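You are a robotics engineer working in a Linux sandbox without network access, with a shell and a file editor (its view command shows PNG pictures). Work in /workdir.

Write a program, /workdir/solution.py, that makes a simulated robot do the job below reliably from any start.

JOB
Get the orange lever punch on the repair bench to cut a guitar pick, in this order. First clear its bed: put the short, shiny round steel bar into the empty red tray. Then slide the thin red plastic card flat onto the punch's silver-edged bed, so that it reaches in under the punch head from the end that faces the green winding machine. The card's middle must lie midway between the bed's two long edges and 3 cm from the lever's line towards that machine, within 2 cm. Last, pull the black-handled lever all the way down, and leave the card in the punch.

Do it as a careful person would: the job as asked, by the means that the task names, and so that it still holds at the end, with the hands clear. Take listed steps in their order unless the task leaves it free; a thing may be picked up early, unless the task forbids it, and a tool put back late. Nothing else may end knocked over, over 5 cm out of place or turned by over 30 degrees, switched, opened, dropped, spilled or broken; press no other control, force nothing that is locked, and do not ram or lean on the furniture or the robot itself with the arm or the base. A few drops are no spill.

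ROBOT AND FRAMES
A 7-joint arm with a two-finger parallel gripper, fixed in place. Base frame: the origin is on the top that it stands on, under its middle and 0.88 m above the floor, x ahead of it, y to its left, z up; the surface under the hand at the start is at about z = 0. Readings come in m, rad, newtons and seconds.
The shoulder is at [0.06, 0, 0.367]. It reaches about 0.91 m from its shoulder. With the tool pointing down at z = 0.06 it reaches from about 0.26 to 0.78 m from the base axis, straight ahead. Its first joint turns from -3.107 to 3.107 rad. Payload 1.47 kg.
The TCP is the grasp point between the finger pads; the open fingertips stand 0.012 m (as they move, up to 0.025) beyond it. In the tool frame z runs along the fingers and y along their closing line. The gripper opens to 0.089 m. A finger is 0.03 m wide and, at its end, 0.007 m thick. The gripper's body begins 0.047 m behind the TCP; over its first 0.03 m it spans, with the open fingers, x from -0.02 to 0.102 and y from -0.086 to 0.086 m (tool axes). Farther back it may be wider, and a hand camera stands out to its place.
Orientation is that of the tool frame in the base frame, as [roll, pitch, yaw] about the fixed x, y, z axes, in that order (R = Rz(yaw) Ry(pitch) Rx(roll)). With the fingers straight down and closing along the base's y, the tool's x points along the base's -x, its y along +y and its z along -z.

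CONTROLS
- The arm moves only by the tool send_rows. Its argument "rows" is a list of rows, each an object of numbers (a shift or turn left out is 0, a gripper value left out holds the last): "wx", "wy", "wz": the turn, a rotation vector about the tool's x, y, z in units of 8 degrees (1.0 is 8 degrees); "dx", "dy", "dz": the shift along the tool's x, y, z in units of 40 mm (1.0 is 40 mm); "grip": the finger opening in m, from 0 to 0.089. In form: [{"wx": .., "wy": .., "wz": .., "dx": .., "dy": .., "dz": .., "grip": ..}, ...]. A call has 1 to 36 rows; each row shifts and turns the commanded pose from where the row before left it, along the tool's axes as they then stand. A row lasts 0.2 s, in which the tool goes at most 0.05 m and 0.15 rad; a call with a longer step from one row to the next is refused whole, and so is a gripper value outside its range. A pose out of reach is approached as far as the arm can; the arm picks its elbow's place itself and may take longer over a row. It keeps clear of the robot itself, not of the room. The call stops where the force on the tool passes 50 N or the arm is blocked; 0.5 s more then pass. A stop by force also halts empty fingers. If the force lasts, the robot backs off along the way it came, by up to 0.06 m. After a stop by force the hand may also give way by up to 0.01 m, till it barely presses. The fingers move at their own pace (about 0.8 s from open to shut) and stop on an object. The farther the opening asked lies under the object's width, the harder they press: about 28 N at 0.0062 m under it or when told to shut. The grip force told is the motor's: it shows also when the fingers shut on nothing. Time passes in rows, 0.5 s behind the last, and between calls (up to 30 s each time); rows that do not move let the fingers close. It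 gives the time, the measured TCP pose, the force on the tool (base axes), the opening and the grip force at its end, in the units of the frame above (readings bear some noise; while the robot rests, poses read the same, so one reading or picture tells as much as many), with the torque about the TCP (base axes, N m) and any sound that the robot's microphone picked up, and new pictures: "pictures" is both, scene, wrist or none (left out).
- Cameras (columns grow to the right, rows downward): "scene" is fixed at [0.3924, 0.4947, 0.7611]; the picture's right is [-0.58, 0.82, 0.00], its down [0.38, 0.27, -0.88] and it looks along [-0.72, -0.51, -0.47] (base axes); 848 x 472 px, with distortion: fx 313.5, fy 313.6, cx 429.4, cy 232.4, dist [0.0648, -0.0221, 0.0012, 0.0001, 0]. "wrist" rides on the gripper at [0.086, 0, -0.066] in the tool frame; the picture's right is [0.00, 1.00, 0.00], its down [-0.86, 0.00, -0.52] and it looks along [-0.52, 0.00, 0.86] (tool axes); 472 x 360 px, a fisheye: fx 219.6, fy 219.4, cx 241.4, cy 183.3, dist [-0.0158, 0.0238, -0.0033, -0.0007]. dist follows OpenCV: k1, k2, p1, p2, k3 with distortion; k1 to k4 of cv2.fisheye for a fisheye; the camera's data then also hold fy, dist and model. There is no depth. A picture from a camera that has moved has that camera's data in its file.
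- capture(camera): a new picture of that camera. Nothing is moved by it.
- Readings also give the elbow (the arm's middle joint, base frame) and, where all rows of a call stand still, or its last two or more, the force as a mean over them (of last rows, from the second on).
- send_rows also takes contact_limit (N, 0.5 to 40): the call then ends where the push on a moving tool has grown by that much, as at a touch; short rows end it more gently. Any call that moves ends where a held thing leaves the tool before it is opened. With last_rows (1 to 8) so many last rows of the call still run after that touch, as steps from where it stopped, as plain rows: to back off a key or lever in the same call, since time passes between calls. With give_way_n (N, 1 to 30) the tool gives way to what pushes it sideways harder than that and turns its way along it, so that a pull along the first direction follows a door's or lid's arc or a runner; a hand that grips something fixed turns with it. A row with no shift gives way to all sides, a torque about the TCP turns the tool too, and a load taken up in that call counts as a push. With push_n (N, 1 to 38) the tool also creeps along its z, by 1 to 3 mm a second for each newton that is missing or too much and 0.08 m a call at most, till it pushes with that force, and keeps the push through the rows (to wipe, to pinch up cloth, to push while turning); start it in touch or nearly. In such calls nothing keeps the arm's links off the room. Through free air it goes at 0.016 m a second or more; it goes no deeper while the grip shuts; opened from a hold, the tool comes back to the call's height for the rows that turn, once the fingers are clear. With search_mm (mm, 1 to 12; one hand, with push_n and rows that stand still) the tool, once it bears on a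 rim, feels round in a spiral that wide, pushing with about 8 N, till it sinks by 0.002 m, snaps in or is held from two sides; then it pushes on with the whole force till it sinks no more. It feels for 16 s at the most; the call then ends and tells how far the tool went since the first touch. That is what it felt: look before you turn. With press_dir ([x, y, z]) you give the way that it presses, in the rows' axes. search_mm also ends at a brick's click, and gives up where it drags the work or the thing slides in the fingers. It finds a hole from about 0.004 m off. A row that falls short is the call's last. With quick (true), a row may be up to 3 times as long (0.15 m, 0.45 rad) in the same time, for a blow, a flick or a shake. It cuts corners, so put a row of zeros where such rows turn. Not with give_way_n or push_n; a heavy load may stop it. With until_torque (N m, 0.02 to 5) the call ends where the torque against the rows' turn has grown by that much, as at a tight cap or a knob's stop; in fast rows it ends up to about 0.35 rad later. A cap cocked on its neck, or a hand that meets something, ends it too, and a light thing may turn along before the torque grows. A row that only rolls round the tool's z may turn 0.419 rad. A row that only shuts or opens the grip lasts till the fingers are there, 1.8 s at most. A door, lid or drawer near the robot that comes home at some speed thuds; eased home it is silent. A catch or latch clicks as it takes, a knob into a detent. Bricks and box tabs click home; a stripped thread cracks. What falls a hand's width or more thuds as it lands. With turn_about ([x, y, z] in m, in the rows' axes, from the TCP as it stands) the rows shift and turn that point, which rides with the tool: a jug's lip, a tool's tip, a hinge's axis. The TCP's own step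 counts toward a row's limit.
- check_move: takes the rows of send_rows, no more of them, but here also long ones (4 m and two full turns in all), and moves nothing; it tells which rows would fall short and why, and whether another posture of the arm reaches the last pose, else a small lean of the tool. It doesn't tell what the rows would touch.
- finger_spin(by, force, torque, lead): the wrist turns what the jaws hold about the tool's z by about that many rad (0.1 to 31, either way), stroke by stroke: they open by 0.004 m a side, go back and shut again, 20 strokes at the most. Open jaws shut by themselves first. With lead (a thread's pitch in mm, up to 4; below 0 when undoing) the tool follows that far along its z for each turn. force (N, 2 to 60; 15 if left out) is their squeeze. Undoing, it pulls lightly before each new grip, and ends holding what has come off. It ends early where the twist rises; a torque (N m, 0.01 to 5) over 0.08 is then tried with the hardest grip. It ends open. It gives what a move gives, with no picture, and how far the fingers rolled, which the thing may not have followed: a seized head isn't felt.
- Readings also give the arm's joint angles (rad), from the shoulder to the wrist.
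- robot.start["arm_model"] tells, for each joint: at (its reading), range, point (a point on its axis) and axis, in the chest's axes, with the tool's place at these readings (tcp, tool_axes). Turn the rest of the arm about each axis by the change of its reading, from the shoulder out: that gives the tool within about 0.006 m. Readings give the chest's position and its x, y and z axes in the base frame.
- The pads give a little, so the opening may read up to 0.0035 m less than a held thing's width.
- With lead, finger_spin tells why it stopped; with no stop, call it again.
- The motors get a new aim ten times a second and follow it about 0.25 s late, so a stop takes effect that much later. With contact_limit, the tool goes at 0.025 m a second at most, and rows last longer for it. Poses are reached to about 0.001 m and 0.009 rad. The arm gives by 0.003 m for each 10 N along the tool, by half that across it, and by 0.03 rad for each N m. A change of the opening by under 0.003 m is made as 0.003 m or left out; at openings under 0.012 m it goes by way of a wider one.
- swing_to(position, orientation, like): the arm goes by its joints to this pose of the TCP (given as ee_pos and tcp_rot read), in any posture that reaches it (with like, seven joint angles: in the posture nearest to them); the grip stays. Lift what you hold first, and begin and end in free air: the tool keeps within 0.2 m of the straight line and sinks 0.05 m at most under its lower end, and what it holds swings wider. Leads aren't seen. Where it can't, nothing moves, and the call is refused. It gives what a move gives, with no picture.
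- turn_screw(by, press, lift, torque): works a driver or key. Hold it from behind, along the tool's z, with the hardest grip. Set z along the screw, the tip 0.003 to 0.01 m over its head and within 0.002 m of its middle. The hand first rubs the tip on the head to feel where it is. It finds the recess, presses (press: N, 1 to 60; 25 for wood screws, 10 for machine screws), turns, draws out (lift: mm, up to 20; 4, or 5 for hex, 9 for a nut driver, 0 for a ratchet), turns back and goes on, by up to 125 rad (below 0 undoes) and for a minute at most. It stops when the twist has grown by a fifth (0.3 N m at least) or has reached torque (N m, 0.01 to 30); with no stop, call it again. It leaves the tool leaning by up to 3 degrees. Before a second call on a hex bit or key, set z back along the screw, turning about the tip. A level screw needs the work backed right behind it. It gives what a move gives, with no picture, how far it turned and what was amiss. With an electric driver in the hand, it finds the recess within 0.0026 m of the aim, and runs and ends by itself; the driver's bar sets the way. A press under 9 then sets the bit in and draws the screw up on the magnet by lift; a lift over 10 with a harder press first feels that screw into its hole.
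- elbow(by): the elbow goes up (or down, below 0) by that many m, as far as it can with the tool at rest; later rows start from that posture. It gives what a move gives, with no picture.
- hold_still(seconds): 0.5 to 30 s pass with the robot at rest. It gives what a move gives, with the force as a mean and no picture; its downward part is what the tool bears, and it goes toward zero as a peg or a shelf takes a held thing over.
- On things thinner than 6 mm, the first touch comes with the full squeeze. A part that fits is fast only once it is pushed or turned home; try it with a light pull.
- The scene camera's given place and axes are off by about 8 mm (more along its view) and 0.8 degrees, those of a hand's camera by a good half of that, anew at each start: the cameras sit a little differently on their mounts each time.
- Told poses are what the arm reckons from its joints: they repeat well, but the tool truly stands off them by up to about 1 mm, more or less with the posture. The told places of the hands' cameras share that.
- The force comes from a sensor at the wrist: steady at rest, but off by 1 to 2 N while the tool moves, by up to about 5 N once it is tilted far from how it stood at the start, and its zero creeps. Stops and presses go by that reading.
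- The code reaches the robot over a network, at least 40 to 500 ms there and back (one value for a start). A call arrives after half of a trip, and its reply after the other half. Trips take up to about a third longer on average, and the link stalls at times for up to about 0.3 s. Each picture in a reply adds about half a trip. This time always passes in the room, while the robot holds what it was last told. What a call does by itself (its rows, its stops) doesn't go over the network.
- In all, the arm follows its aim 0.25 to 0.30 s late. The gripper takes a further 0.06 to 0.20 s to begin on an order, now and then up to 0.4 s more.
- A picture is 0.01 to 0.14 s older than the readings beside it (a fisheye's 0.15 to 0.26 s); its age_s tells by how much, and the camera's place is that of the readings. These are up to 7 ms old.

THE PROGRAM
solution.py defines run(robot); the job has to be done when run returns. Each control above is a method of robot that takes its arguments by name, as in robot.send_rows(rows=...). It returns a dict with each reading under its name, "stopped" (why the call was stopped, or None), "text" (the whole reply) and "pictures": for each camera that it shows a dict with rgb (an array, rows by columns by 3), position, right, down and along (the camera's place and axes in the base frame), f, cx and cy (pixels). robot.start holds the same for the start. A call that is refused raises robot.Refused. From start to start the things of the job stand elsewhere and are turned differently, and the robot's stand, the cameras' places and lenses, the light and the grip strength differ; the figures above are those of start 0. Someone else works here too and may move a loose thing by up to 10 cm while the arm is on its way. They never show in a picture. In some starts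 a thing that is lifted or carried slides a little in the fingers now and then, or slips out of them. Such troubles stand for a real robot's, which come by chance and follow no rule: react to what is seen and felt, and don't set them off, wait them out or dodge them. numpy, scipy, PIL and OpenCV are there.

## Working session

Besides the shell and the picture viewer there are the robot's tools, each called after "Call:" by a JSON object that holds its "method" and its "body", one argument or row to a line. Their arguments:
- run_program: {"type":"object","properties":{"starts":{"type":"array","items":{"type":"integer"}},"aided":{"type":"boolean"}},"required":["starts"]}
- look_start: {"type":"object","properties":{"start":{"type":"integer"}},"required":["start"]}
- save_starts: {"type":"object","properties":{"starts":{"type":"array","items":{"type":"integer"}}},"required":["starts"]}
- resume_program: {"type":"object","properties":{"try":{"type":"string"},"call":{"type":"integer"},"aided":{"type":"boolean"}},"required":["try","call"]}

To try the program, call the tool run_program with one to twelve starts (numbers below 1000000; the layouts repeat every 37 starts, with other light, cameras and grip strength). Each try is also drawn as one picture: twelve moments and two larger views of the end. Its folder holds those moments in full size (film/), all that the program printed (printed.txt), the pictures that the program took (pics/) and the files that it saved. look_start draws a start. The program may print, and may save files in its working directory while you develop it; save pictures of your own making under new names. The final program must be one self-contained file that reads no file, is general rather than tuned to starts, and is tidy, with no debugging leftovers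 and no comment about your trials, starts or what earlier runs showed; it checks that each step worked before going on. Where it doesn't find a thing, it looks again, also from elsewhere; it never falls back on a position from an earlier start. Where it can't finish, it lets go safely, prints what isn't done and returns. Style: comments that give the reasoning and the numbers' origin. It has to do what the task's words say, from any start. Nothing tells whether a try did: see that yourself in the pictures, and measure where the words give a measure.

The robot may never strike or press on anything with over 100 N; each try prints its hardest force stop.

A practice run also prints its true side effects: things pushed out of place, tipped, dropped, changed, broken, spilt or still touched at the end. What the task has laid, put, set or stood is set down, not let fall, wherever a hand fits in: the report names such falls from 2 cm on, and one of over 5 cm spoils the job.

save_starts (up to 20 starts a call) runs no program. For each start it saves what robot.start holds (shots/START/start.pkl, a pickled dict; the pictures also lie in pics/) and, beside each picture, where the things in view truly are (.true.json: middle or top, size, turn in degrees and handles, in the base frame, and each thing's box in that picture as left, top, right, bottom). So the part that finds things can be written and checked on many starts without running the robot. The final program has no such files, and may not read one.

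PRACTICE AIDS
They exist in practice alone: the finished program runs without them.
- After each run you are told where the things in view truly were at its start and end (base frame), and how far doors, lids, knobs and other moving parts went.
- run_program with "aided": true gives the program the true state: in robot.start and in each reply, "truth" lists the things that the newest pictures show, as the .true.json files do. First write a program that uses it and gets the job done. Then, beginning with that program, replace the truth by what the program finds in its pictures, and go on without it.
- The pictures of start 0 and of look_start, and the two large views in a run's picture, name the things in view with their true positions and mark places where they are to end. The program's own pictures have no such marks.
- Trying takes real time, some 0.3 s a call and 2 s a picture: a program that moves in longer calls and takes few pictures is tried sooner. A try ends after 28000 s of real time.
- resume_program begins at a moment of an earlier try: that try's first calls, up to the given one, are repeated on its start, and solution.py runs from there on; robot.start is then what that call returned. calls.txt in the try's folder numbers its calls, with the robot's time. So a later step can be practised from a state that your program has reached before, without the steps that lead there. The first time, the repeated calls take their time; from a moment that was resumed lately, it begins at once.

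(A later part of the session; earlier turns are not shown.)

```bash
cd /workdir && cat mk.sh && wc -l src/*.py solution.py && cat src/a_geom.py src/c_model.py src/log.py
```

```text
#!/bin/sh
cd /workdir; cat src/a_geom.py src/c_model.py src/log.py src/d_motion.py src/b_see.py src/e_job.py "$@" > solution.py
    64 src/a_geom.py
   227 src/b_see.py
   185 src/c_model.py
   211 src/d_motion.py
   656 src/e_job.py
    18 src/log.py
    23 src/t0.py
    67 src/t1.py
    13 src/t10.py
    97 src/t2.py
    15 src/t3.py
    10 src/t4.py
    14 src/t5.py
    33 src/t6.py
    12 src/t7.py
    26 src/t8.py
    26 src/t9.py
  1361 solution.py
  3058 total
from collections import namedtuple
from contextlib import suppress
from itertools import product

import cv2
import numpy as np
from scipy.optimize import least_squares
from scipy.spatial.transform import Rotation

UP = np.array([0.0, 0.0, 1.0])


class Trouble(Exception):
    """A step that could not be done."""


def fail(reason):
    raise Trouble(reason)


# ---------------------------------------------------------------- geometry

def unit(v):
    v = np.asarray(v, float)
    return v / np.linalg.norm(v, axis=-1, keepdims=True)


def turn(axis, angle):
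    return Rotation.from_rotvec(unit(axis) * angle).as_matrix()


def heading(angle):
    return np.array([np.cos(angle), np.sin(angle), 0.0])


def wrap(angle, period=2 * np.pi):
    return (angle + period / 2) % period - period / 2


def tool_axes(z, y):
    """Tool orientation with the fingers along z, closing as nearly as can be along y."""
    z = unit(z)
    y = unit(y - z * np.dot(y, z))
    return np.column_stack([np.cross(y, z), y, z])


class Place:
    """Where a thing lies: the point under its middle, and its turn about the vertical."""

    def __init__(self, x, y, yaw, floor=0.0):
        self.origin = np.array([x, y, floor])
        self.yaw = yaw
        self.axes = turn(UP, yaw)

    def to_base(self, local):
        return self.origin + np.asarray(local, float) @ self.axes.T

    def to_local(self, point):
        return (np.asarray(point, float) - self.origin) @ self.axes

    def near(self, other, shift, angle):
        """Whether two oblong things lie alike."""
        return np.linalg.norm(self.origin - other.origin) < shift and abs(wrap(self.yaw - other.yaw, np.pi)) < angle


# ---------------------------------------------------------------- the robot's shape and the room's

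def finger_reach(gap):
    """How far the fingertips stand beyond the TCP. Each finger rides on a 55 mm link,
    which gives the 12 mm (open) to 25 mm of the gripper's data."""
    return np.sqrt(0.055 ** 2 - (gap / 2 - 0.009) ** 2) - 0.030


def hand_balls(gap):
    """The hand as balls (x, y, z, radius) in the tool frame, sized from its pictures."""
    tip, balls = finger_reach(gap), []
    for side in (-1, 1):
        for out, back, r in ((0.0035, 0.004, 0.004), (0.0035, 0.012, 0.004), (0.006, 0.023, 0.006),
                             (0.008, 0.035, 0.008), (0.014, 0.047, 0.012), (0.031, 0.063, 0.013)):
            balls += [(x * min(0.011, 0.019 - r), side * (gap / 2 + out), tip - back, r) for x in (-1, 0, 1)]
        balls.append((0, side * (gap / 4 + 0.031), tip / 2 - 0.076, 0.013))
        for x in (-0.010, 0.010):
            balls += [(x, side * y, -0.056, 0.012) for y in (0.010, 0.026, 0.041)]
        balls += [(0, side * 0.029, -0.075, 0.027), (0, side * 0.021, -0.100, 0.034),
                  (0, side * 0.012, -0.130, 0.040)]
        balls += [(0.088, side * 0.008, -0.078, 0.022), (-0.045, side * 0.010, -0.108, 0.024)]
    balls += [(0.060, 0, -0.100, 0.016), (0, 0, -0.170, 0.058), (0, 0, -0.210, 0.048), (0, 0, -0.245, 0.050)]
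    return np.array(balls)


def carried(balls, tcp, axes):
    """Balls of the tool frame in the base frame, for one pose or many."""
    centres = np.asarray(tcp)[..., None, :] + balls[:, :3] @ np.swapaxes(axes, -1, -2)
    return np.concatenate([centres, np.broadcast_to(balls[:, 3:], centres[..., :1].shape)], -1)


class Arm:
    """Kinematics from robot.start["arm_model"]; all methods take many postures at once."""

    def __init__(self, start):
        model, chest = start["arm_model"], np.array(start["chest axes"]).T
        self.rest = np.array(model["at"])
        self.low, self.high = np.array(model["range"]).T
        self.points = start["chest position"] + np.array(model["point"]) @ chest.T
        self.axes = unit(np.array(model["axis"]) @ chest.T)
        self.tcp = start["chest position"] + chest @ model["tcp"]
        self.tool = Rotation.from_matrix(chest @ np.array(model["tool_axes"]).T).as_matrix()

    def forward(self, q):
        """TCP, tool axes, and each joint's point and axis."""
        q = np.atleast_2d(q)
        rot, shift, points, axes = np.tile(np.eye(3), (len(q), 1, 1)), np.zeros((len(q), 3)), [], []
        for point, axis, angle in zip(self.points, self.axes, (q - self.rest).T):
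            points.append(rot @ point + shift)
            axes.append(rot @ axis)
            rot = rot @ Rotation.from_rotvec(angle[:, None] * axis).as_matrix()
            shift = points[-1] - rot @ point
        return rot @ self.tcp + shift, rot @ self.tool, np.stack(points, 1), np.stack(axes, 1)

    def solve(self, position, axes, seeds, rounds=40):
        """Damped least squares from each seed: the postures, and which of them reach the pose."""
        q = np.array(np.atleast_2d(seeds), float)
        for _ in range(rounds):
            tcp, tool, points, joint_axes = self.forward(q)
            miss = np.hstack([position - tcp,
                              0.3 * Rotation.from_matrix(axes @ tool.transpose(0, 2, 1)).as_rotvec()])
            reached = np.linalg.norm(miss, axis=1) < 5e-4
            if reached.all():
                break
            jac = np.concatenate([np.cross(joint_axes, tcp[:, None] - points), 0.3 * joint_axes], 2)
            gram = jac.transpose(0, 2, 1) @ jac + 1e-4 * np.eye(6)
            step = (jac @ np.linalg.solve(gram, miss[..., None]))[..., 0]
            step /= np.maximum(1, np.abs(step).max(1, keepdims=True) / 0.4)
            q = np.clip(q + step, self.low, self.high)
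        return q, reached

    def balls(self, q):
        """The links from the upper arm to the wrist as balls (x, y, z, radius)."""
        _, _, points, axes = self.forward(q)
        shoulder, elbow, wrist = points[:, 1], points[:, 3], points[:, 5]
        balls = [((shoulder + elbow) / 2, 0.09)]
        for side in (-1, 1):
            balls += [(elbow + side * 0.05 * axes[:, 3], 0.07),
                      (wrist - 0.27 * axes[:, 4] + side * 0.03 * axes[:, 3], 0.06),
                      (wrist - 0.07 * axes[:, 4] + side * 0.035 * axes[:, 5], 0.05),
                      (wrist + side * 0.04 * axes[:, 5], 0.05)]
        balls += [(wrist - back * axes[:, 4], 0.055) for back in (0.13, 0.2)]
        return np.stack([np.c_[centre, np.full(len(centre), radius)] for centre, radius in balls], 1)

    def joint_room(self, q):
        return np.minimum(q - self.low, self.high - q).min(-1)


# The punch is bolted to the bench, so it and the furniture are given in the punch's own frame:
# origin on the bench under the bed's middle, x along the bed towards the winder, y towards the
# handle. Boxes are (x0, x1, y0, y1, z0, z1), measured in rectified pictures.
BENCH = (-0.39, 1.50, -0.16, 0.56, -0.04, 0.0)
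FOOT = (-0.075, 0.075, -0.14, 0.10, 0.0, 0.010)
BLOCK = (-0.075, 0.075, -0.05, 0.04, 0.0, 0.040)
RIM = (-0.074, 0.074, -0.032, 0.032, 0.043, 0.043)   # the middle of the silver edge's top
RECESS = (-0.072, 0.072, -0.0305, 0.0305)           # inside the silver edge
WINDER = (0.165, 0.43, -0.06, 0.08, 0.0, 0.016)
FURNITURE = {
    "bench": BENCH, "foot": FOOT, "bed": BLOCK, "winder foot": WINDER,
    "column": (-0.02, 0.02, -0.13, -0.05, 0.0, 0.125),
    "winder": (0.26, 0.39, -0.04, 0.06, 0.0, 0.135),
    "crank": (0.205, 0.26, -0.005, 0.025, 0.075, 0.152),
    "wall": (-1.50, 1.50, -0.50, -0.16, -0.10, 1.50),
    "window sill": (-0.20, 1.20, -0.30, -0.10, 0.31, 0.355),
    "record shelf": (-1.20, -0.30, -0.16, 0.16, 0.36, 0.40),
    "turntable": (-0.90, -0.43, -0.16, 0.35, -0.20, -0.015),
    "sponge": (0.16, 0.24, 0.165, 0.275, 0.0, 0.033),
    "tuner": (0.39, 0.53, 0.135, 0.245, 0.0, 0.045),
    "dauber and dish": (0.13, 0.30, 0.46, 0.53, 0.0, 0.06),
    "odds and ends": BENCH[:5] + (0.030,),   # small things lie about: long moves pass over them all
}
# The raised lever as rods (y0, z0, y1, z1, radius) in the plane x = 0.
LEVER = {
    "lever arm": (-0.11, 0.13, 0.01, 0.13, 0.0125),
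    "punch head": (0.008, 0.125, 0.026, 0.091, 0.012),
    "lever rod": (0.01, 0.13, 0.105, 0.172, 0.008),
    "handle": (0.105, 0.172, 0.182, 0.207, 0.015),
}
PIVOT = np.array([0.0, -0.09, 0.13])
STROKE = np.radians(27)
STAND = (-0.14, 0.145, -0.135, 0.20, 0.0, 0.10)   # the plate that carries the arm, in the base frame
# The loose things about their own middles, lying on z = 0.
BAR = (-0.035, 0.035, -0.011, 0.011, 0.0, 0.020)
TRAY = (-0.065, 0.065, -0.05, 0.05, 0.0, 0.030)
CARD = (-0.043, 0.043, -0.0275, 0.0275, 0.0, 0.001)
TIN = (-0.033, 0.033, -0.033, 0.033, 0.0, 0.021)
TRAY_WALL = 0.004   # its floor is as thick


def box_distance(points, box):
    beyond = [np.abs(points[..., axis] - (low + high) / 2) - (high - low) / 2
              for axis, (low, high) in enumerate(zip(box[::2], box[1::2]))]
    return np.sqrt(sum(np.maximum(part, 0) ** 2 for part in beyond)) + np.minimum(np.maximum.reduce(beyond), 0)


def rod_distance(points, a, b):
    along = np.clip((points - a) @ (b - a) / np.dot(b - a, b - a), 0, 1)
    return np.linalg.norm(points - a - along[..., None] * (b - a), axis=-1)


def inset(points, box):
    """How far inside the box's outline the points lie, seen from above."""
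    return -box_distance(np.asarray(points), box[:4])


def corners(box):
    return np.array([(x, y, box[4]) for x in box[:2] for y in box[2:4]])


class Room:
    """What stands around the punch, and how far balls (x, y, z, radius) are from it."""

    def __init__(self, punch):
        self.punch, self.tray, self.tin = punch, None, None

    def gaps(self, balls):
        """For each obstacle, the least gap to any of the balls."""
        centres = balls[..., :3]
        local = self.punch.to_local(centres)
        gaps = {name: box_distance(local, box) for name, box in FURNITURE.items()}
        for name, (y0, z0, y1, z1, radius) in LEVER.items():
            gaps[name] = rod_distance(local, np.array([0, y0, z0]), np.array([0, y1, z1])) - radius
        gaps["stand"] = box_distance(centres, STAND)
        if self.tin:
            gaps["tin"] = box_distance(self.tin.to_local(centres), TIN)
        if self.tray:
            inside = self.tray.to_local(centres)
            gaps["tray"] = np.hypot(np.maximum(np.abs(inset(inside, TRAY) - TRAY_WALL / 2) - TRAY_WALL / 2, 0),
                                    np.maximum(inside[..., 2] - TRAY[5], 0))
        return {name: (gap - balls[..., 3]).min(-1) for name, gap in gaps.items()}

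    def floor(self, point):
        """The height of what a thing at this point lies on."""
        if self.tray and inset(self.tray.to_local(point), TRAY) > 0:
            return TRAY_WALL
        local = self.punch.to_local(point)
        return next((box[5] for box in (BLOCK, FOOT, WINDER) if inset(local, box) > 0), 0.0)

    def lever_balls(self):
        balls = []
        for y0, z0, y1, z1, radius in LEVER.values():
            line = np.linspace([0, y0, z0], [0, y1, z1], int(np.hypot(y1 - y0, z1 - z0) / radius) + 2)
            balls += [(*point, radius) for point in self.punch.to_base(line)]
        return np.array(balls)


import sys, time
_LOGF = open('log.txt', 'w')
def LOG(hand, what, *a):
    n = hand.now; P = hand.room.punch if hand.room else Place(0, 0, 0)
    s = f"[{n['clock']:6.1f}] {what:6s}"
    if what == 'move':
        s += f" {np.round(P.to_local(hand.tcp), 4)} z{np.round(hand.axes[:, 2] @ P.axes, 2)} err {np.round((hand.tcp - hand.aim[0]) @ P.axes * 1000, 1)}"
        s += f" F {np.round(hand.force @ P.axes, 1)} gap {n['finger_gap']} q {np.round(hand.joints, 2)}"
        if n['stopped']: s += f" STOP {n['stopped'][:80]}"
        extra = [l for l in n['text'].split('\n') if l != n['stopped'] and l.split(':')[0] not in ('clock','ee_pos','tcp_rot','ft_force','ft_torque','finger_gap','grasp_force','joint angles','elbow','chest position','chest axes','mean force',"joints allow a turn about the tool's z of")]
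        s += ' ' + ' '.join(extra)[:150]
    elif what == 'see':
        s += f" {a[1][1]} at {np.round(P.to_local(a[0].origin), 4)} yaw {np.degrees(wrap(a[0].yaw - P.yaw, np.pi)):.1f} score {a[2]:.2f} share {a[3]:.2f}"
    else:
        s += ' ' + ' '.join(str(np.round(np.asarray(x, float), 4)) if not isinstance(x, str) else x for x in a)
    _LOGF.write(s + '\n'); _LOGF.flush()
```

```bash
cd /workdir && cat src/d_motion.py
```

```text
# ---------------------------------------------------------------- moving

DRAWN_IN = np.array([-0.6, 0.0, 1.6, 0.0, 1.8])   # joints 2 to 6 with the elbow over the base and the hand high


def between(poses, count):
    """Poses (tcp, axes, ...) joined by straight moves, count to a move: arrays of TCPs and of axes."""
    tcps, axes = [poses[0][0]], [poses[0][1]]
    for (here, here_axes, *_), (there, there_axes, *_) in zip(poses, poses[1:]):
        spin = Rotation.from_matrix(here_axes.T @ there_axes).as_rotvec()
        for share in np.arange(1, count + 1) / count:
            tcps.append(here + share * (there - here))
            axes.append(here_axes @ Rotation.from_rotvec(share * spin).as_matrix())
    return np.array(tcps), np.array(axes)


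class Hand:
    """Moves the arm: short straight moves by rows, long ones by checked paths of the joints."""

    def __init__(self, robot):
        self.robot, self.now = robot, robot.start
        self.arm, self.room = Arm(robot.start), None
        self.aim = self.tcp, self.axes   # the commanded pose, from which rows start
        self.opening = self.gap
        self.load = np.zeros((0, 4))     # balls of the held thing, in the tool frame
        self.margin = 0.04               # kept from things on long moves, until the room is well measured
        self.random = np.random.default_rng(0)
        # Elbow-up seeds keep the arm in one family of postures through the job.
        self.seeds = self.random.uniform([-1.0, -0.2, -1.2, 1.6, -1.2, 0.9, -2.8], [1.0, 1.1, 1.2, 2.5, 1.2, 1.8, 2.8],
                                         (40, 7))

    tcp = property(lambda self: np.array(self.now["ee_pos"]))
    axes = property(lambda self: Rotation.from_euler("xyz", self.now["tcp_rot"]).as_matrix())
    joints = property(lambda self: np.array(self.now["joint angles"]))
    force = property(lambda self: np.array(self.now["ft_force"]))
    gap = property(lambda self: self.now["finger_gap"])

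    @property
    def holding(self):
        """Shut fingers read 0 when empty and 1.2 mm on the card."""
        return self.opening == 0 and self.gap > 0.0005

    def take(self, reply, touch=False):
        """Note a move's reply. Returns whether it ended at a touch; any other stop is trouble."""
        self.now = reply
        LOG(self, 'move')
        if reply["stopped"]:
            self.aim = self.tcp, self.axes
            if not (touch and "as much as was asked" in reply["stopped"]):
                raise Trouble(reply["stopped"])
        return bool(reply["stopped"])

    def follow(self, poses, speed=0.12, **options):
        """Go through poses (tcp, axes[, opening]) at that speed in m/s. Returns whether it ended at a touch."""
        rows, (here, axes) = [], self.aim
        for target, target_axes, *opening in poses:
            spin = Rotation.from_matrix(axes.T @ target_axes).as_rotvec()
            # A row lasts 0.2 s; a radian of turn counts as 0.3 m, the length of the hand.
            count = int(max(np.linalg.norm(target - here), 0.3 * np.linalg.norm(spin)) / (0.2 * speed)) + 1
            self.opening = opening[0] if opening else self.opening
            for _ in range(count):
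                shift = axes.T @ (target - here) / count
                values = [*(shift / 0.04), *(spin / count / np.radians(8)), self.opening]
                rows.append(dict(zip(("dx", "dy", "dz", "wx", "wy", "wz", "grip"), map(float, values))))
                axes = axes @ Rotation.from_rotvec(spin / count).as_matrix()
            here = target
        self.aim = here, axes
        for first in range(0, len(rows), 36):
            if self.take(self.robot.send_rows(rows=rows[first:first + 36], **options), "contact_limit" in options):
                return True
        if "push_n" in options:
            self.aim = self.tcp, self.axes
        return False

    def shift(self, by, speed=0.12, **options):
        return self.follow([(self.aim[0] + by, self.aim[1])], speed, **options)

    def grip(self, opening):
        if opening != self.opening or opening == 0:
            self.opening = opening
            self.take(self.robot.send_rows(rows=[{"grip": float(opening)}]))

    def balls(self, opening=None):
        return np.vstack([hand_balls(self.gap if opening is None else opening), self.load])

    def leeway(self, poses, balls, skip=()):
        """The least gap between the room and these balls of the tool on straight moves through the poses."""
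        gaps = self.room.gaps(carried(balls, *between(poses, 4)))
        gaps["crank"] = gaps["crank"] - 0.008   # it turns at the lightest touch
        return min(gap.min() for name, gap in gaps.items() if name not in skip and name != "odds and ends")

    def gaps(self, q, hand=True):
        """The gap to each obstacle (rows) in each posture (columns)."""
        balls = self.arm.balls(q)
        if hand:
            balls = np.concatenate([balls, carried(self.balls(), *self.arm.forward(q)[:2])], 1)
        return np.array(list(self.room.gaps(balls).values()))

    def posture(self, poses):
        """The posture for the first pose from which the others follow best, and its cost (inf if none)."""
        target, q = poses[0][0] - self.arm.points[0], self.seeds.copy()
        q[:, 0] += np.arctan2(target[1], target[0]) - 0.5 * q[:, 2]
        q[0] = self.joints
        first, cost = None, np.zeros(len(q))
        for target, axes, *_ in poses:
            q, reached = self.arm.solve(target, axes, q)
            first = q if first is None else first
            gap, room = self.gaps(q, hand=False).min(0), self.arm.joint_room(q)
            strain = 60 * np.maximum(0, 0.05 - gap) + 8 * np.maximum(0, 0.45 - room) + 0.4 * q[:, 2] ** 2 + 0.15 * q[:, 4] ** 2
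            cost = np.maximum(cost, np.where(reached & (gap > 0.01) & (room > 0.12), strain, np.inf))
        cost = cost + 0.15 * np.linalg.norm(first - self.joints, axis=1)
        return first[np.argmin(cost)], cost.min()

    def choose(self, options, plan):
        """The cheapest plan (cost, poses, ...) for the options (cost, ...), or None. plan(...) gives None or
        a plan, to whose cost the option's and the posture's are added. Options are tried while they can win."""
        best, tried = None, 0
        for cost, *option in sorted(options, key=lambda option: option[0]):
            least = best[0] if best else np.inf
            if cost > least or tried >= (25 if best else 80):
                break
            more, *result = plan(*option) or (np.inf,)
            if cost + more < least:
                cost, tried = cost + more + self.posture(result[0])[1], tried + 1
                if cost < least:
                    best = (cost, *result)
                    chosen = option # LOG
        if best: LOG(self, 'choose', plan.__qualname__[4:12], best[0], *chosen)
        return best

    def route(self, goal):
        """Corners of a path of the joints to the goal that keeps clear of the room, or None."""
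        start, margin = self.joints, self.margin
        ends = self.gaps(np.array([start, goal])) - 0.002

        def line(a, b, step):
            return np.linspace(a, b, int(np.abs(b - a).max() / step) + 2)

        def advance(a, b):
            """b, or the last posture on the way to it that keeps the margin from everything;
            near the ends little more is asked than they have themselves."""
            q = line(a, b, 0.03)
            wanted = np.minimum(ends[:, :1] + 0.04 * np.abs(q - start)[:, :6].max(1),
                                ends[:, 1:] + 0.04 * np.abs(q - goal)[:, :6].max(1))
            clear = (self.gaps(q) >= np.minimum(margin, wanted)).all(0)
            return b if clear.all() else q[max(0, np.argmin(clear) - 2)]

        def grow(tree, target):
            """A tree is a list of paths from its root; the nearest is led on towards the target."""
            path = tree[np.argmin(np.linalg.norm(np.array([path[-1] for path in tree]) - target, axis=1))]
            tree.append(path + [advance(path[-1], target)])
            return tree[-1]

        def shortened(path):
            stops, corners = [q for a, b in zip(path, path[1:]) for q in line(a, b, 0.2)[1:]], path[:1]
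            while stops:
                far = next((n for n in range(len(stops) - 1, 0, -1) if advance(corners[-1], stops[n]) is stops[n]), 0)
                corners, stops = corners + [stops[far]], stops[far + 1:]
            return corners

        if advance(start, goal) is goal:
            return [goal]
        # Two trees grow from the ends towards postures that hold the hand above or beside the direct
        # way, turned much as on it. Low and near ones come first; a drawn-in arm and a smaller margin last.
        trees = [[start]], [[goal]]
        for effort in np.linspace(0, 1, 12):
            margin = self.margin - 0.024 * max(0, effort - 0.5)
            targets = start + np.clip(self.random.uniform(-0.3, 1.3, (120, 1)), 0, 1) * (goal - start)
            tcp, axes, _, _ = self.arm.forward(targets)
            tcp += self.random.normal(0, 0.06 + 0.06 * effort, tcp.shape)
            tcp[:, 2] += self.random.uniform(0, 0.06 + 0.3 * effort, 120) - 0.03
            axes = Rotation.from_rotvec(self.random.normal(0, 0.1 + 0.25 * effort, tcp.shape)).as_matrix() @ axes
            targets, _ = self.arm.solve(tcp, axes, targets, rounds=8)
            drawn = np.clip(self.random.random((40, 1)) * (3 * effort - 0.8), 0, 1)
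            targets[::3, 1:6] += drawn * (DRAWN_IN - targets[::3, 1:6])
            for number, target in enumerate(targets[self.arm.joint_room(targets) > 0.1]):
                one = grow(trees[number % 2], target)
                other = grow(trees[1 - number % 2], one[-1])
                if other[-1] is one[-1]:
                    LOG(self, 'route', effort, number)
                    path = one + other[-2::-1] if number % 2 else other + one[-2::-1]   # from the goal back
                    return shortened(shortened(path)[::-1])[1:]
        return None

    def travel(self, poses):
        """Go to the first pose, in a posture that suits the poses after it. A held thing may slip out, so
        it takes the way of several that is shortest, lowest and most over the bench."""
        def risk(route):
            tcps = self.arm.forward(np.vstack([np.linspace(a, b, 8) for a, b in zip([self.joints] + route, route)]))[0]
            astray = inset(self.room.punch.to_local(tcps[1:]), BENCH) < 0.03
            return np.linalg.norm(np.diff(tcps, axis=0), axis=1) @ (1 + 3 * astray) + 2 * tcps[:, 2].max()

        goal, cost = self.posture(poses)
        if not np.isfinite(cost):
            raise Trouble("a pose is out of reach")
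        routes = [route for _ in range(4 if self.holding else 1) if (route := self.route(goal))]
        for corner in min(routes or fail("no clear way for the arm"), key=risk):
            # Short swings, so that the arm's own path is the one that was checked.
            for q in np.linspace(self.joints, corner, int(np.abs(corner - self.joints)[:6].max() / 0.7) + 2)[1:]:
                tcps, axes, _, _ = self.arm.forward(np.linspace(self.joints, q, 7)[1:])
                try:
                    reply = self.robot.swing_to(position=tcps[-1].tolist(), like=q.tolist(),
                                                orientation=Rotation.from_matrix(axes[-1]).as_euler("xyz").tolist())
                except self.robot.Refused:   # rows take the tool the same way, and pick the elbow's place themselves
                    LOG(self, 'refused', q)
                    self.follow(list(zip(tcps, axes)))
                else:
                    self.aim = tcps[-1], axes[-1]
                    self.take(reply)
```

```bash
cd /workdir && cat src/b_see.py
```

```text
# ---------------------------------------------------------------- seeing

class View:
    """A picture with its camera. mount corrects the camera's place (shift and turn in its own
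    axes), cast its colours; hidden are balls (x, y, z, radius) that block the view."""

    def __init__(self, picture, mount=np.zeros(6), cast=np.zeros(3), hidden=np.zeros((0, 4))):
        self.picture, self.hidden = picture, hidden
        self.centre, self.axes = self.pose(mount)
        # Ratios of the colours do not change with brightness; adding 8 calms the grain in the dark.
        self.colour = np.log(cv2.GaussianBlur(np.float32(picture["rgb"]), (0, 0), 0.7) + 8) - np.float32(cast)
        red, green, blue = np.moveaxis(self.colour, 2, 0)
        self.warmth = red - blue                            # steel 0.1, wood 0.7, orange and red 1.3
        self.redness = red - green - np.abs(green - blue)   # green -0.6, wood -0.1, orange 0, red 0.9

    def pose(self, mount):
        axes = np.array([self.picture[name] for name in ("right", "down", "along")])
        return self.picture["position"] + mount[:3] @ axes, Rotation.from_rotvec(mount[3:]).as_matrix() @ axes

    def sample(self, image, points):
        """The image's values at a 2-D array of points; NaN where the camera cannot see them."""
        camera, k = self.picture, self.picture["dist"]
        rays = unit(points - self.centre)
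        x, y, z = np.moveaxis(rays @ self.axes.T, -1, 0)
        angle = np.arccos(np.clip(z, -1, 1))
        if camera["model"] == "fisheye":
            scale = angle * np.polyval([k[3], k[2], k[1], k[0], 1], angle ** 2) / (np.hypot(x, y) + 1e-9)
            x, y = x * scale, y * scale
        else:
            x, y = x / np.maximum(z, 0.1), y / np.maximum(z, 0.1)
            r2 = x * x + y * y
            scale = np.polyval([k[4], k[1], k[0], 1], r2)
            x, y = (x * scale + 2 * k[2] * x * y + k[3] * (r2 + 2 * x * x),
                    y * scale + 2 * k[3] * x * y + k[2] * (r2 + 2 * y * y))
        values = cv2.remap(np.float32(image), np.float32(camera["f"] * x + camera["cx"]),
                           np.float32(camera["fy"] * y + camera["cy"]), cv2.INTER_LINEAR, borderValue=np.nan)
        unseen = angle > 1.04   # the fisheye's image circle; the other lens model folds back beyond it
        for ball in self.hidden:
            way = ball[:3] - self.centre
            if way @ way > (1.5 * ball[3]) ** 2:
                unseen |= rays @ way > np.sqrt(way @ way - ball[3] ** 2)
        values[unseen] = np.nan
        return values


def grid(place, xs, ys, height):
    x, y = np.meshgrid(xs, ys)
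    return place.to_base(np.stack([x, y, np.full_like(x, height)], -1))


def search(chart, points, boxes, yaws):
    """Slide and turn a pattern over a chart (values at a grid of points along the base's axes, NaN
    for unseen). The pattern is boxes (sign, box); each scores its mean less that of a frame round it.
    Returns the best Place and its score."""
    step, chart = points[0, 1, 0] - points[0, 0, 0], np.nan_to_num(chart)
    size = int(1.6 * max(np.hypot(np.abs(box[:2]).max(), np.abs(box[2:4]).max()) for _, box in boxes) / step) + 1
    offsets = step * np.arange(-size, size + 1)
    best = None, -np.inf
    for yaw in yaws:
        local, kernel = grid(Place(0, 0, -yaw), offsets, offsets, 0)[..., :2], 0
        for sign, (x0, x1, y0, y1, *_) in boxes:
            out = (np.abs(2 * local - [x0 + x1, y0 + y1]) / [x1 - x0, y1 - y0]).max(-1)
            inside, frame = out < 1, (out >= 1) & (out < 1.6)
            kernel = kernel + sign * (inside / inside.sum() - frame / frame.sum())
        score = cv2.filter2D(chart, -1, np.float32(kernel), borderType=cv2.BORDER_CONSTANT)
        at = np.unravel_index(np.argmax(score), score.shape)
        if score[at] > best[1]:
            best = Place(*points[at][:2], yaw), score[at]
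    return best


def outline(box, place, eye):
    """Points and outward normals round a box's outline from the eye: the lower edge of the sides
    that face it, the upper edge of the others."""
    points, normals, eye = [], [], place.to_local(eye)
    for axis in (0, 1):
        for end, normal in zip(box[2 * axis:2 * axis + 2], (-np.eye(3)[axis], np.eye(3)[axis])):
            for along in np.arange(box[2 - 2 * axis] + 0.004, box[3 - 2 * axis] - 0.003, 0.003):
                point = np.array([along, along, box[5]])
                point[axis] = end
                point[2] = box[4] if (eye - point) @ normal > 0 else box[5]
                points.append(point)
                normals.append(normal)
    return np.array(points), np.array(normals)


def fit(start, marks, reach, mount, calibrate=False):
    """Fit a Place to edges in pictures, and if asked the camera's mount too. marks are (view, image,
    box, line): the image falls outwards across the box's outline, or with line dips on it.
    Returns the Place, the mount, and the share of the outlines on which the marks were found."""
    numbers = np.r_[start.origin[:2], start.yaw, mount]
    free, floor = 9 if calibrate else 3, start.origin[2]
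    # Unseen edges leave things as they were told; the mount is told to about 4 mm and 0.5 degrees.
    told, doubt = np.r_[numbers[:3], np.zeros(6)], np.r_[reach, reach, 0.2, np.repeat([0.004, 0.009], 3)]
    for span in (reach, reach / 2, 0.003):
        # Along each normal, in steps of 0.5 mm: a step is taken over 3 mm, a line against 4 mm each side.
        place, found, offsets = Place(*numbers[:3], floor), [], np.arange(-span - 0.004, span + 0.0041, 0.0005)
        for view, image, box, line in marks:
            view.centre, view.axes = view.pose(numbers[3:])
            points, normals = outline(box, place, view.centre)
            across = view.sample(image, place.to_base(points[:, None] + offsets[:, None] * normals[:, None]))
            strength = np.nan_to_num((across[:, :-16] + across[:, 16:]) / 2 - across[:, 8:-8] if line
                                     else across[:, 5:-11] - across[:, 11:-5])
            seen = strength.max(1) > 0.1
            spots = place.to_base(points + offsets[8 + strength.argmax(1), None] * normals)
            found.append((view, (spots[seen] - view.centre) @ view.axes.T, points[seen], normals[seen], len(seen)))

        def misses(guess):
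            guess, result = np.r_[guess, numbers[free:]], []
            for view, rays, points, normals, _ in found:
                centre, axes = view.pose(guess[3:])
                rays = rays @ axes
                spots = centre + rays * ((floor + points[:, 2] - centre[2]) / rays[:, 2])[:, None]
                result.append(((Place(*guess[:3]).to_local(spots) - points) * normals).sum(1))
            return np.concatenate(result + [0.0005 * (guess - told) / doubt])

        numbers[:free] = least_squares(misses, numbers[:free], loss="cauchy", f_scale=span / 5, x_scale=0.01).x
    share = (np.abs(misses(numbers[:free])[:-9]) < 0.0015).sum() / sum(entry[-1] for entry in found)
    return Place(*numbers[:3], floor), numbers[3:], share


def soft(values, low, high):
    """-0.5 at low, 0.5 at high: no evidence is 0, and a perfect match scores 1."""
    return np.clip((values - low) / (high - low), 0, 1) - 0.5


def find_punch(views):
    """Roughly where the punch stands, and how surely: an orange oblong with the winder's green one beside it."""
    points = grid(Place(0, 0, 0), np.arange(-0.5, 1.1, 0.008), np.arange(-1.0, 1.0, 0.008), 0.02)
    chart = 0
    for view in views:
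        warmth, redness = view.sample(view.warmth, points), view.sample(view.redness, points)
        warmth -= np.nanpercentile(warmth, 70)   # most of what is seen is wood, and the rest colder
        chart += np.nan_to_num(np.clip(warmth, 0, 0.4) * (redness < 0.4) - np.clip(-0.2 - redness, 0, 0.3))
    return search(chart, points, [(1, FOOT), (-1, WINDER)], np.radians(np.arange(0, 360, 3)))


class Eyes:
    """Takes pictures with the hand's camera and finds the loose things in them."""

    def __init__(self, hand):
        self.hand, self.mount, self.cast, self.last = hand, np.zeros(6), np.zeros(3), None
        self.card_touched = False   # till then the tin is wherever the card is

    def view(self, wide=False):
        """A picture from where the hand is; with wide, empty fingers first open out of its way."""
        hand = self.hand
        if not hand.holding:
            hand.grip(max(hand.opening, wide * 0.08))
        picture = hand.robot.capture(camera="wrist")["pictures"]["wrist"]
        hidden = np.vstack([carried(hand.balls(), hand.tcp, hand.axes), hand.room.lever_balls()])
        self.last = View(picture, self.mount, self.cast, hidden + [0, 0, 0, 0.002])
        return self.last

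    def balance(self, view):
        """Take the colour cast from the bench in front of the punch, which is to read (150, 112, 72)."""
        points = grid(self.hand.room.punch, np.arange(-0.2, 0.3, 0.01), np.arange(0.11, 0.45, 0.01), 0)
        wood = np.nanmedian(view.sample(view.colour, points).reshape(-1, 3), 0)
        self.cast = self.cast + wood - np.log(np.array([150.0, 112.0, 72.0]) + 8)

    def locate(self, view, image, box, floor, near, reach, least, blanks=()):
        """A box lying on that floor within reach of a point: (how good the match is, Place or None).
        blanks are look-alikes (Place, box) to pass over."""
        steps = np.arange(-reach, reach, 0.002 if reach < 0.2 else 0.003)
        points = grid(Place(*near[:2], 0), steps, steps, floor + (box[4] + box[5]) / 2)
        chart = view.sample(image, points)
        for place, blank in blanks:
            chart[inset(place.to_local(points), blank) > -0.008] = np.nan
        place, score = search(chart, points, [(1, box)], np.radians(np.arange(0, 180, 6)))
        place.origin[2] = floor
        place, _, share = fit(place, [(view, image, box, False)], 0.008, self.mount)
        LOG(self.hand, 'see', place, box, score, share)
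        return (score + 0.3 * share, place) if score > least else (0, None)

    def tray(self, view, near, reach):
        """Seen from the side or in part, the nearly square tray matches across its length too; so both
        ways are fitted, and more than two of its sides have to agree."""
        red = soft(view.redness, 0.1, 0.5)
        if rough := self.locate(view, red, TRAY, 0.0, near, reach + TRAY[1], 0.45)[1]:
            fits = [fit(Place(*rough.origin[:2], rough.yaw + angle), [(view, red, TRAY, False)], 0.03, self.mount)
                    for angle in (0, np.pi / 2)]
            tray, _, share = max(fits, key=lambda result: result[2])
            LOG(self.hand, 'see', tray, TRAY, min(r[2] for r in fits), share)
            return tray if share > 0.5 else None

    def card(self, view, near, reach):
        """The card's size in the picture tells whether it lies on the bench, the tin or the bed."""
        room = self.hand.room

        def borne(card):
            if card.origin[2] == TIN[5]:
                return not (self.card_touched and room.tin) or inset(room.tin.to_local(card.origin), TIN) > 0
            return card.origin[2] <= room.floor(card.origin)

        for red in (soft(view.redness, 0.1, 0.5), soft(view.redness, 0.0, 0.22)):   # a glare turns it pink
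            found = [self.locate(view, red, CARD, floor, near, reach, 0.55, [(room.tray, TRAY)])
                     for floor in (0.0, TIN[5], BLOCK[5])]
            if found := [(score, card) for score, card in found if card and borne(card)]:
                card = max(found, key=lambda match: match[0])[1]
                card.origin[2] = card.origin[2] or room.floor(card.origin)
                return card

    def bar(self, view, near, reach):
        """Steel is colder than what it lies on, wood or paint, and not green or blue. The bar's flanks
        mirror its surroundings, so it shows as a strip near its top."""
        room, strip = self.hand.room, (-0.034, 0.034, -0.01, 0.01, 0.015, 0.015)
        around = np.maximum(cv2.medianBlur(np.uint8(np.clip(view.warmth, 0, 2) * 100), 61) / 100, 0.7)
        steel = np.where(view.redness > -0.4, soft(1 - view.warmth / around, 0.25, 0.75), -0.5)
        blanks = [(room.punch, FURNITURE[name]) for name in ("winder", "tuner", "dauber and dish", "wall")]
        found = [self.locate(view, steel, strip, floor, near, reach, 0.6, blanks) for floor in (TRAY_WALL, BLOCK[5])]
        found = [(score, bar) for score, bar in found if bar and abs(room.floor(bar.origin) - bar.origin[2]) < 0.015]
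        bar = max(found, key=lambda match: match[0], default=(0, None))[1]
        if bar:
            bar.origin[2] = room.floor(bar.origin)
        return bar

    def tray_unmoved(self, view):
        """Whether what shows of the tray's outline is red 6 mm inside and not 6 mm outside."""
        tray = self.hand.room.tray
        points, normals = outline(TRAY, tray, view.centre)
        inner, outer = view.sample(soft(view.redness, 0.1, 0.5),
                                   tray.to_base([points - 0.006 * normals, points + 0.006 * normals]))
        steps = (inner - outer)[np.isfinite(inner - outer)]
        LOG(self.hand, 'unmoved', len(steps), np.mean(steps > 0.4))
        return len(steps) > 30 and np.mean(steps > 0.4) > 0.7
```

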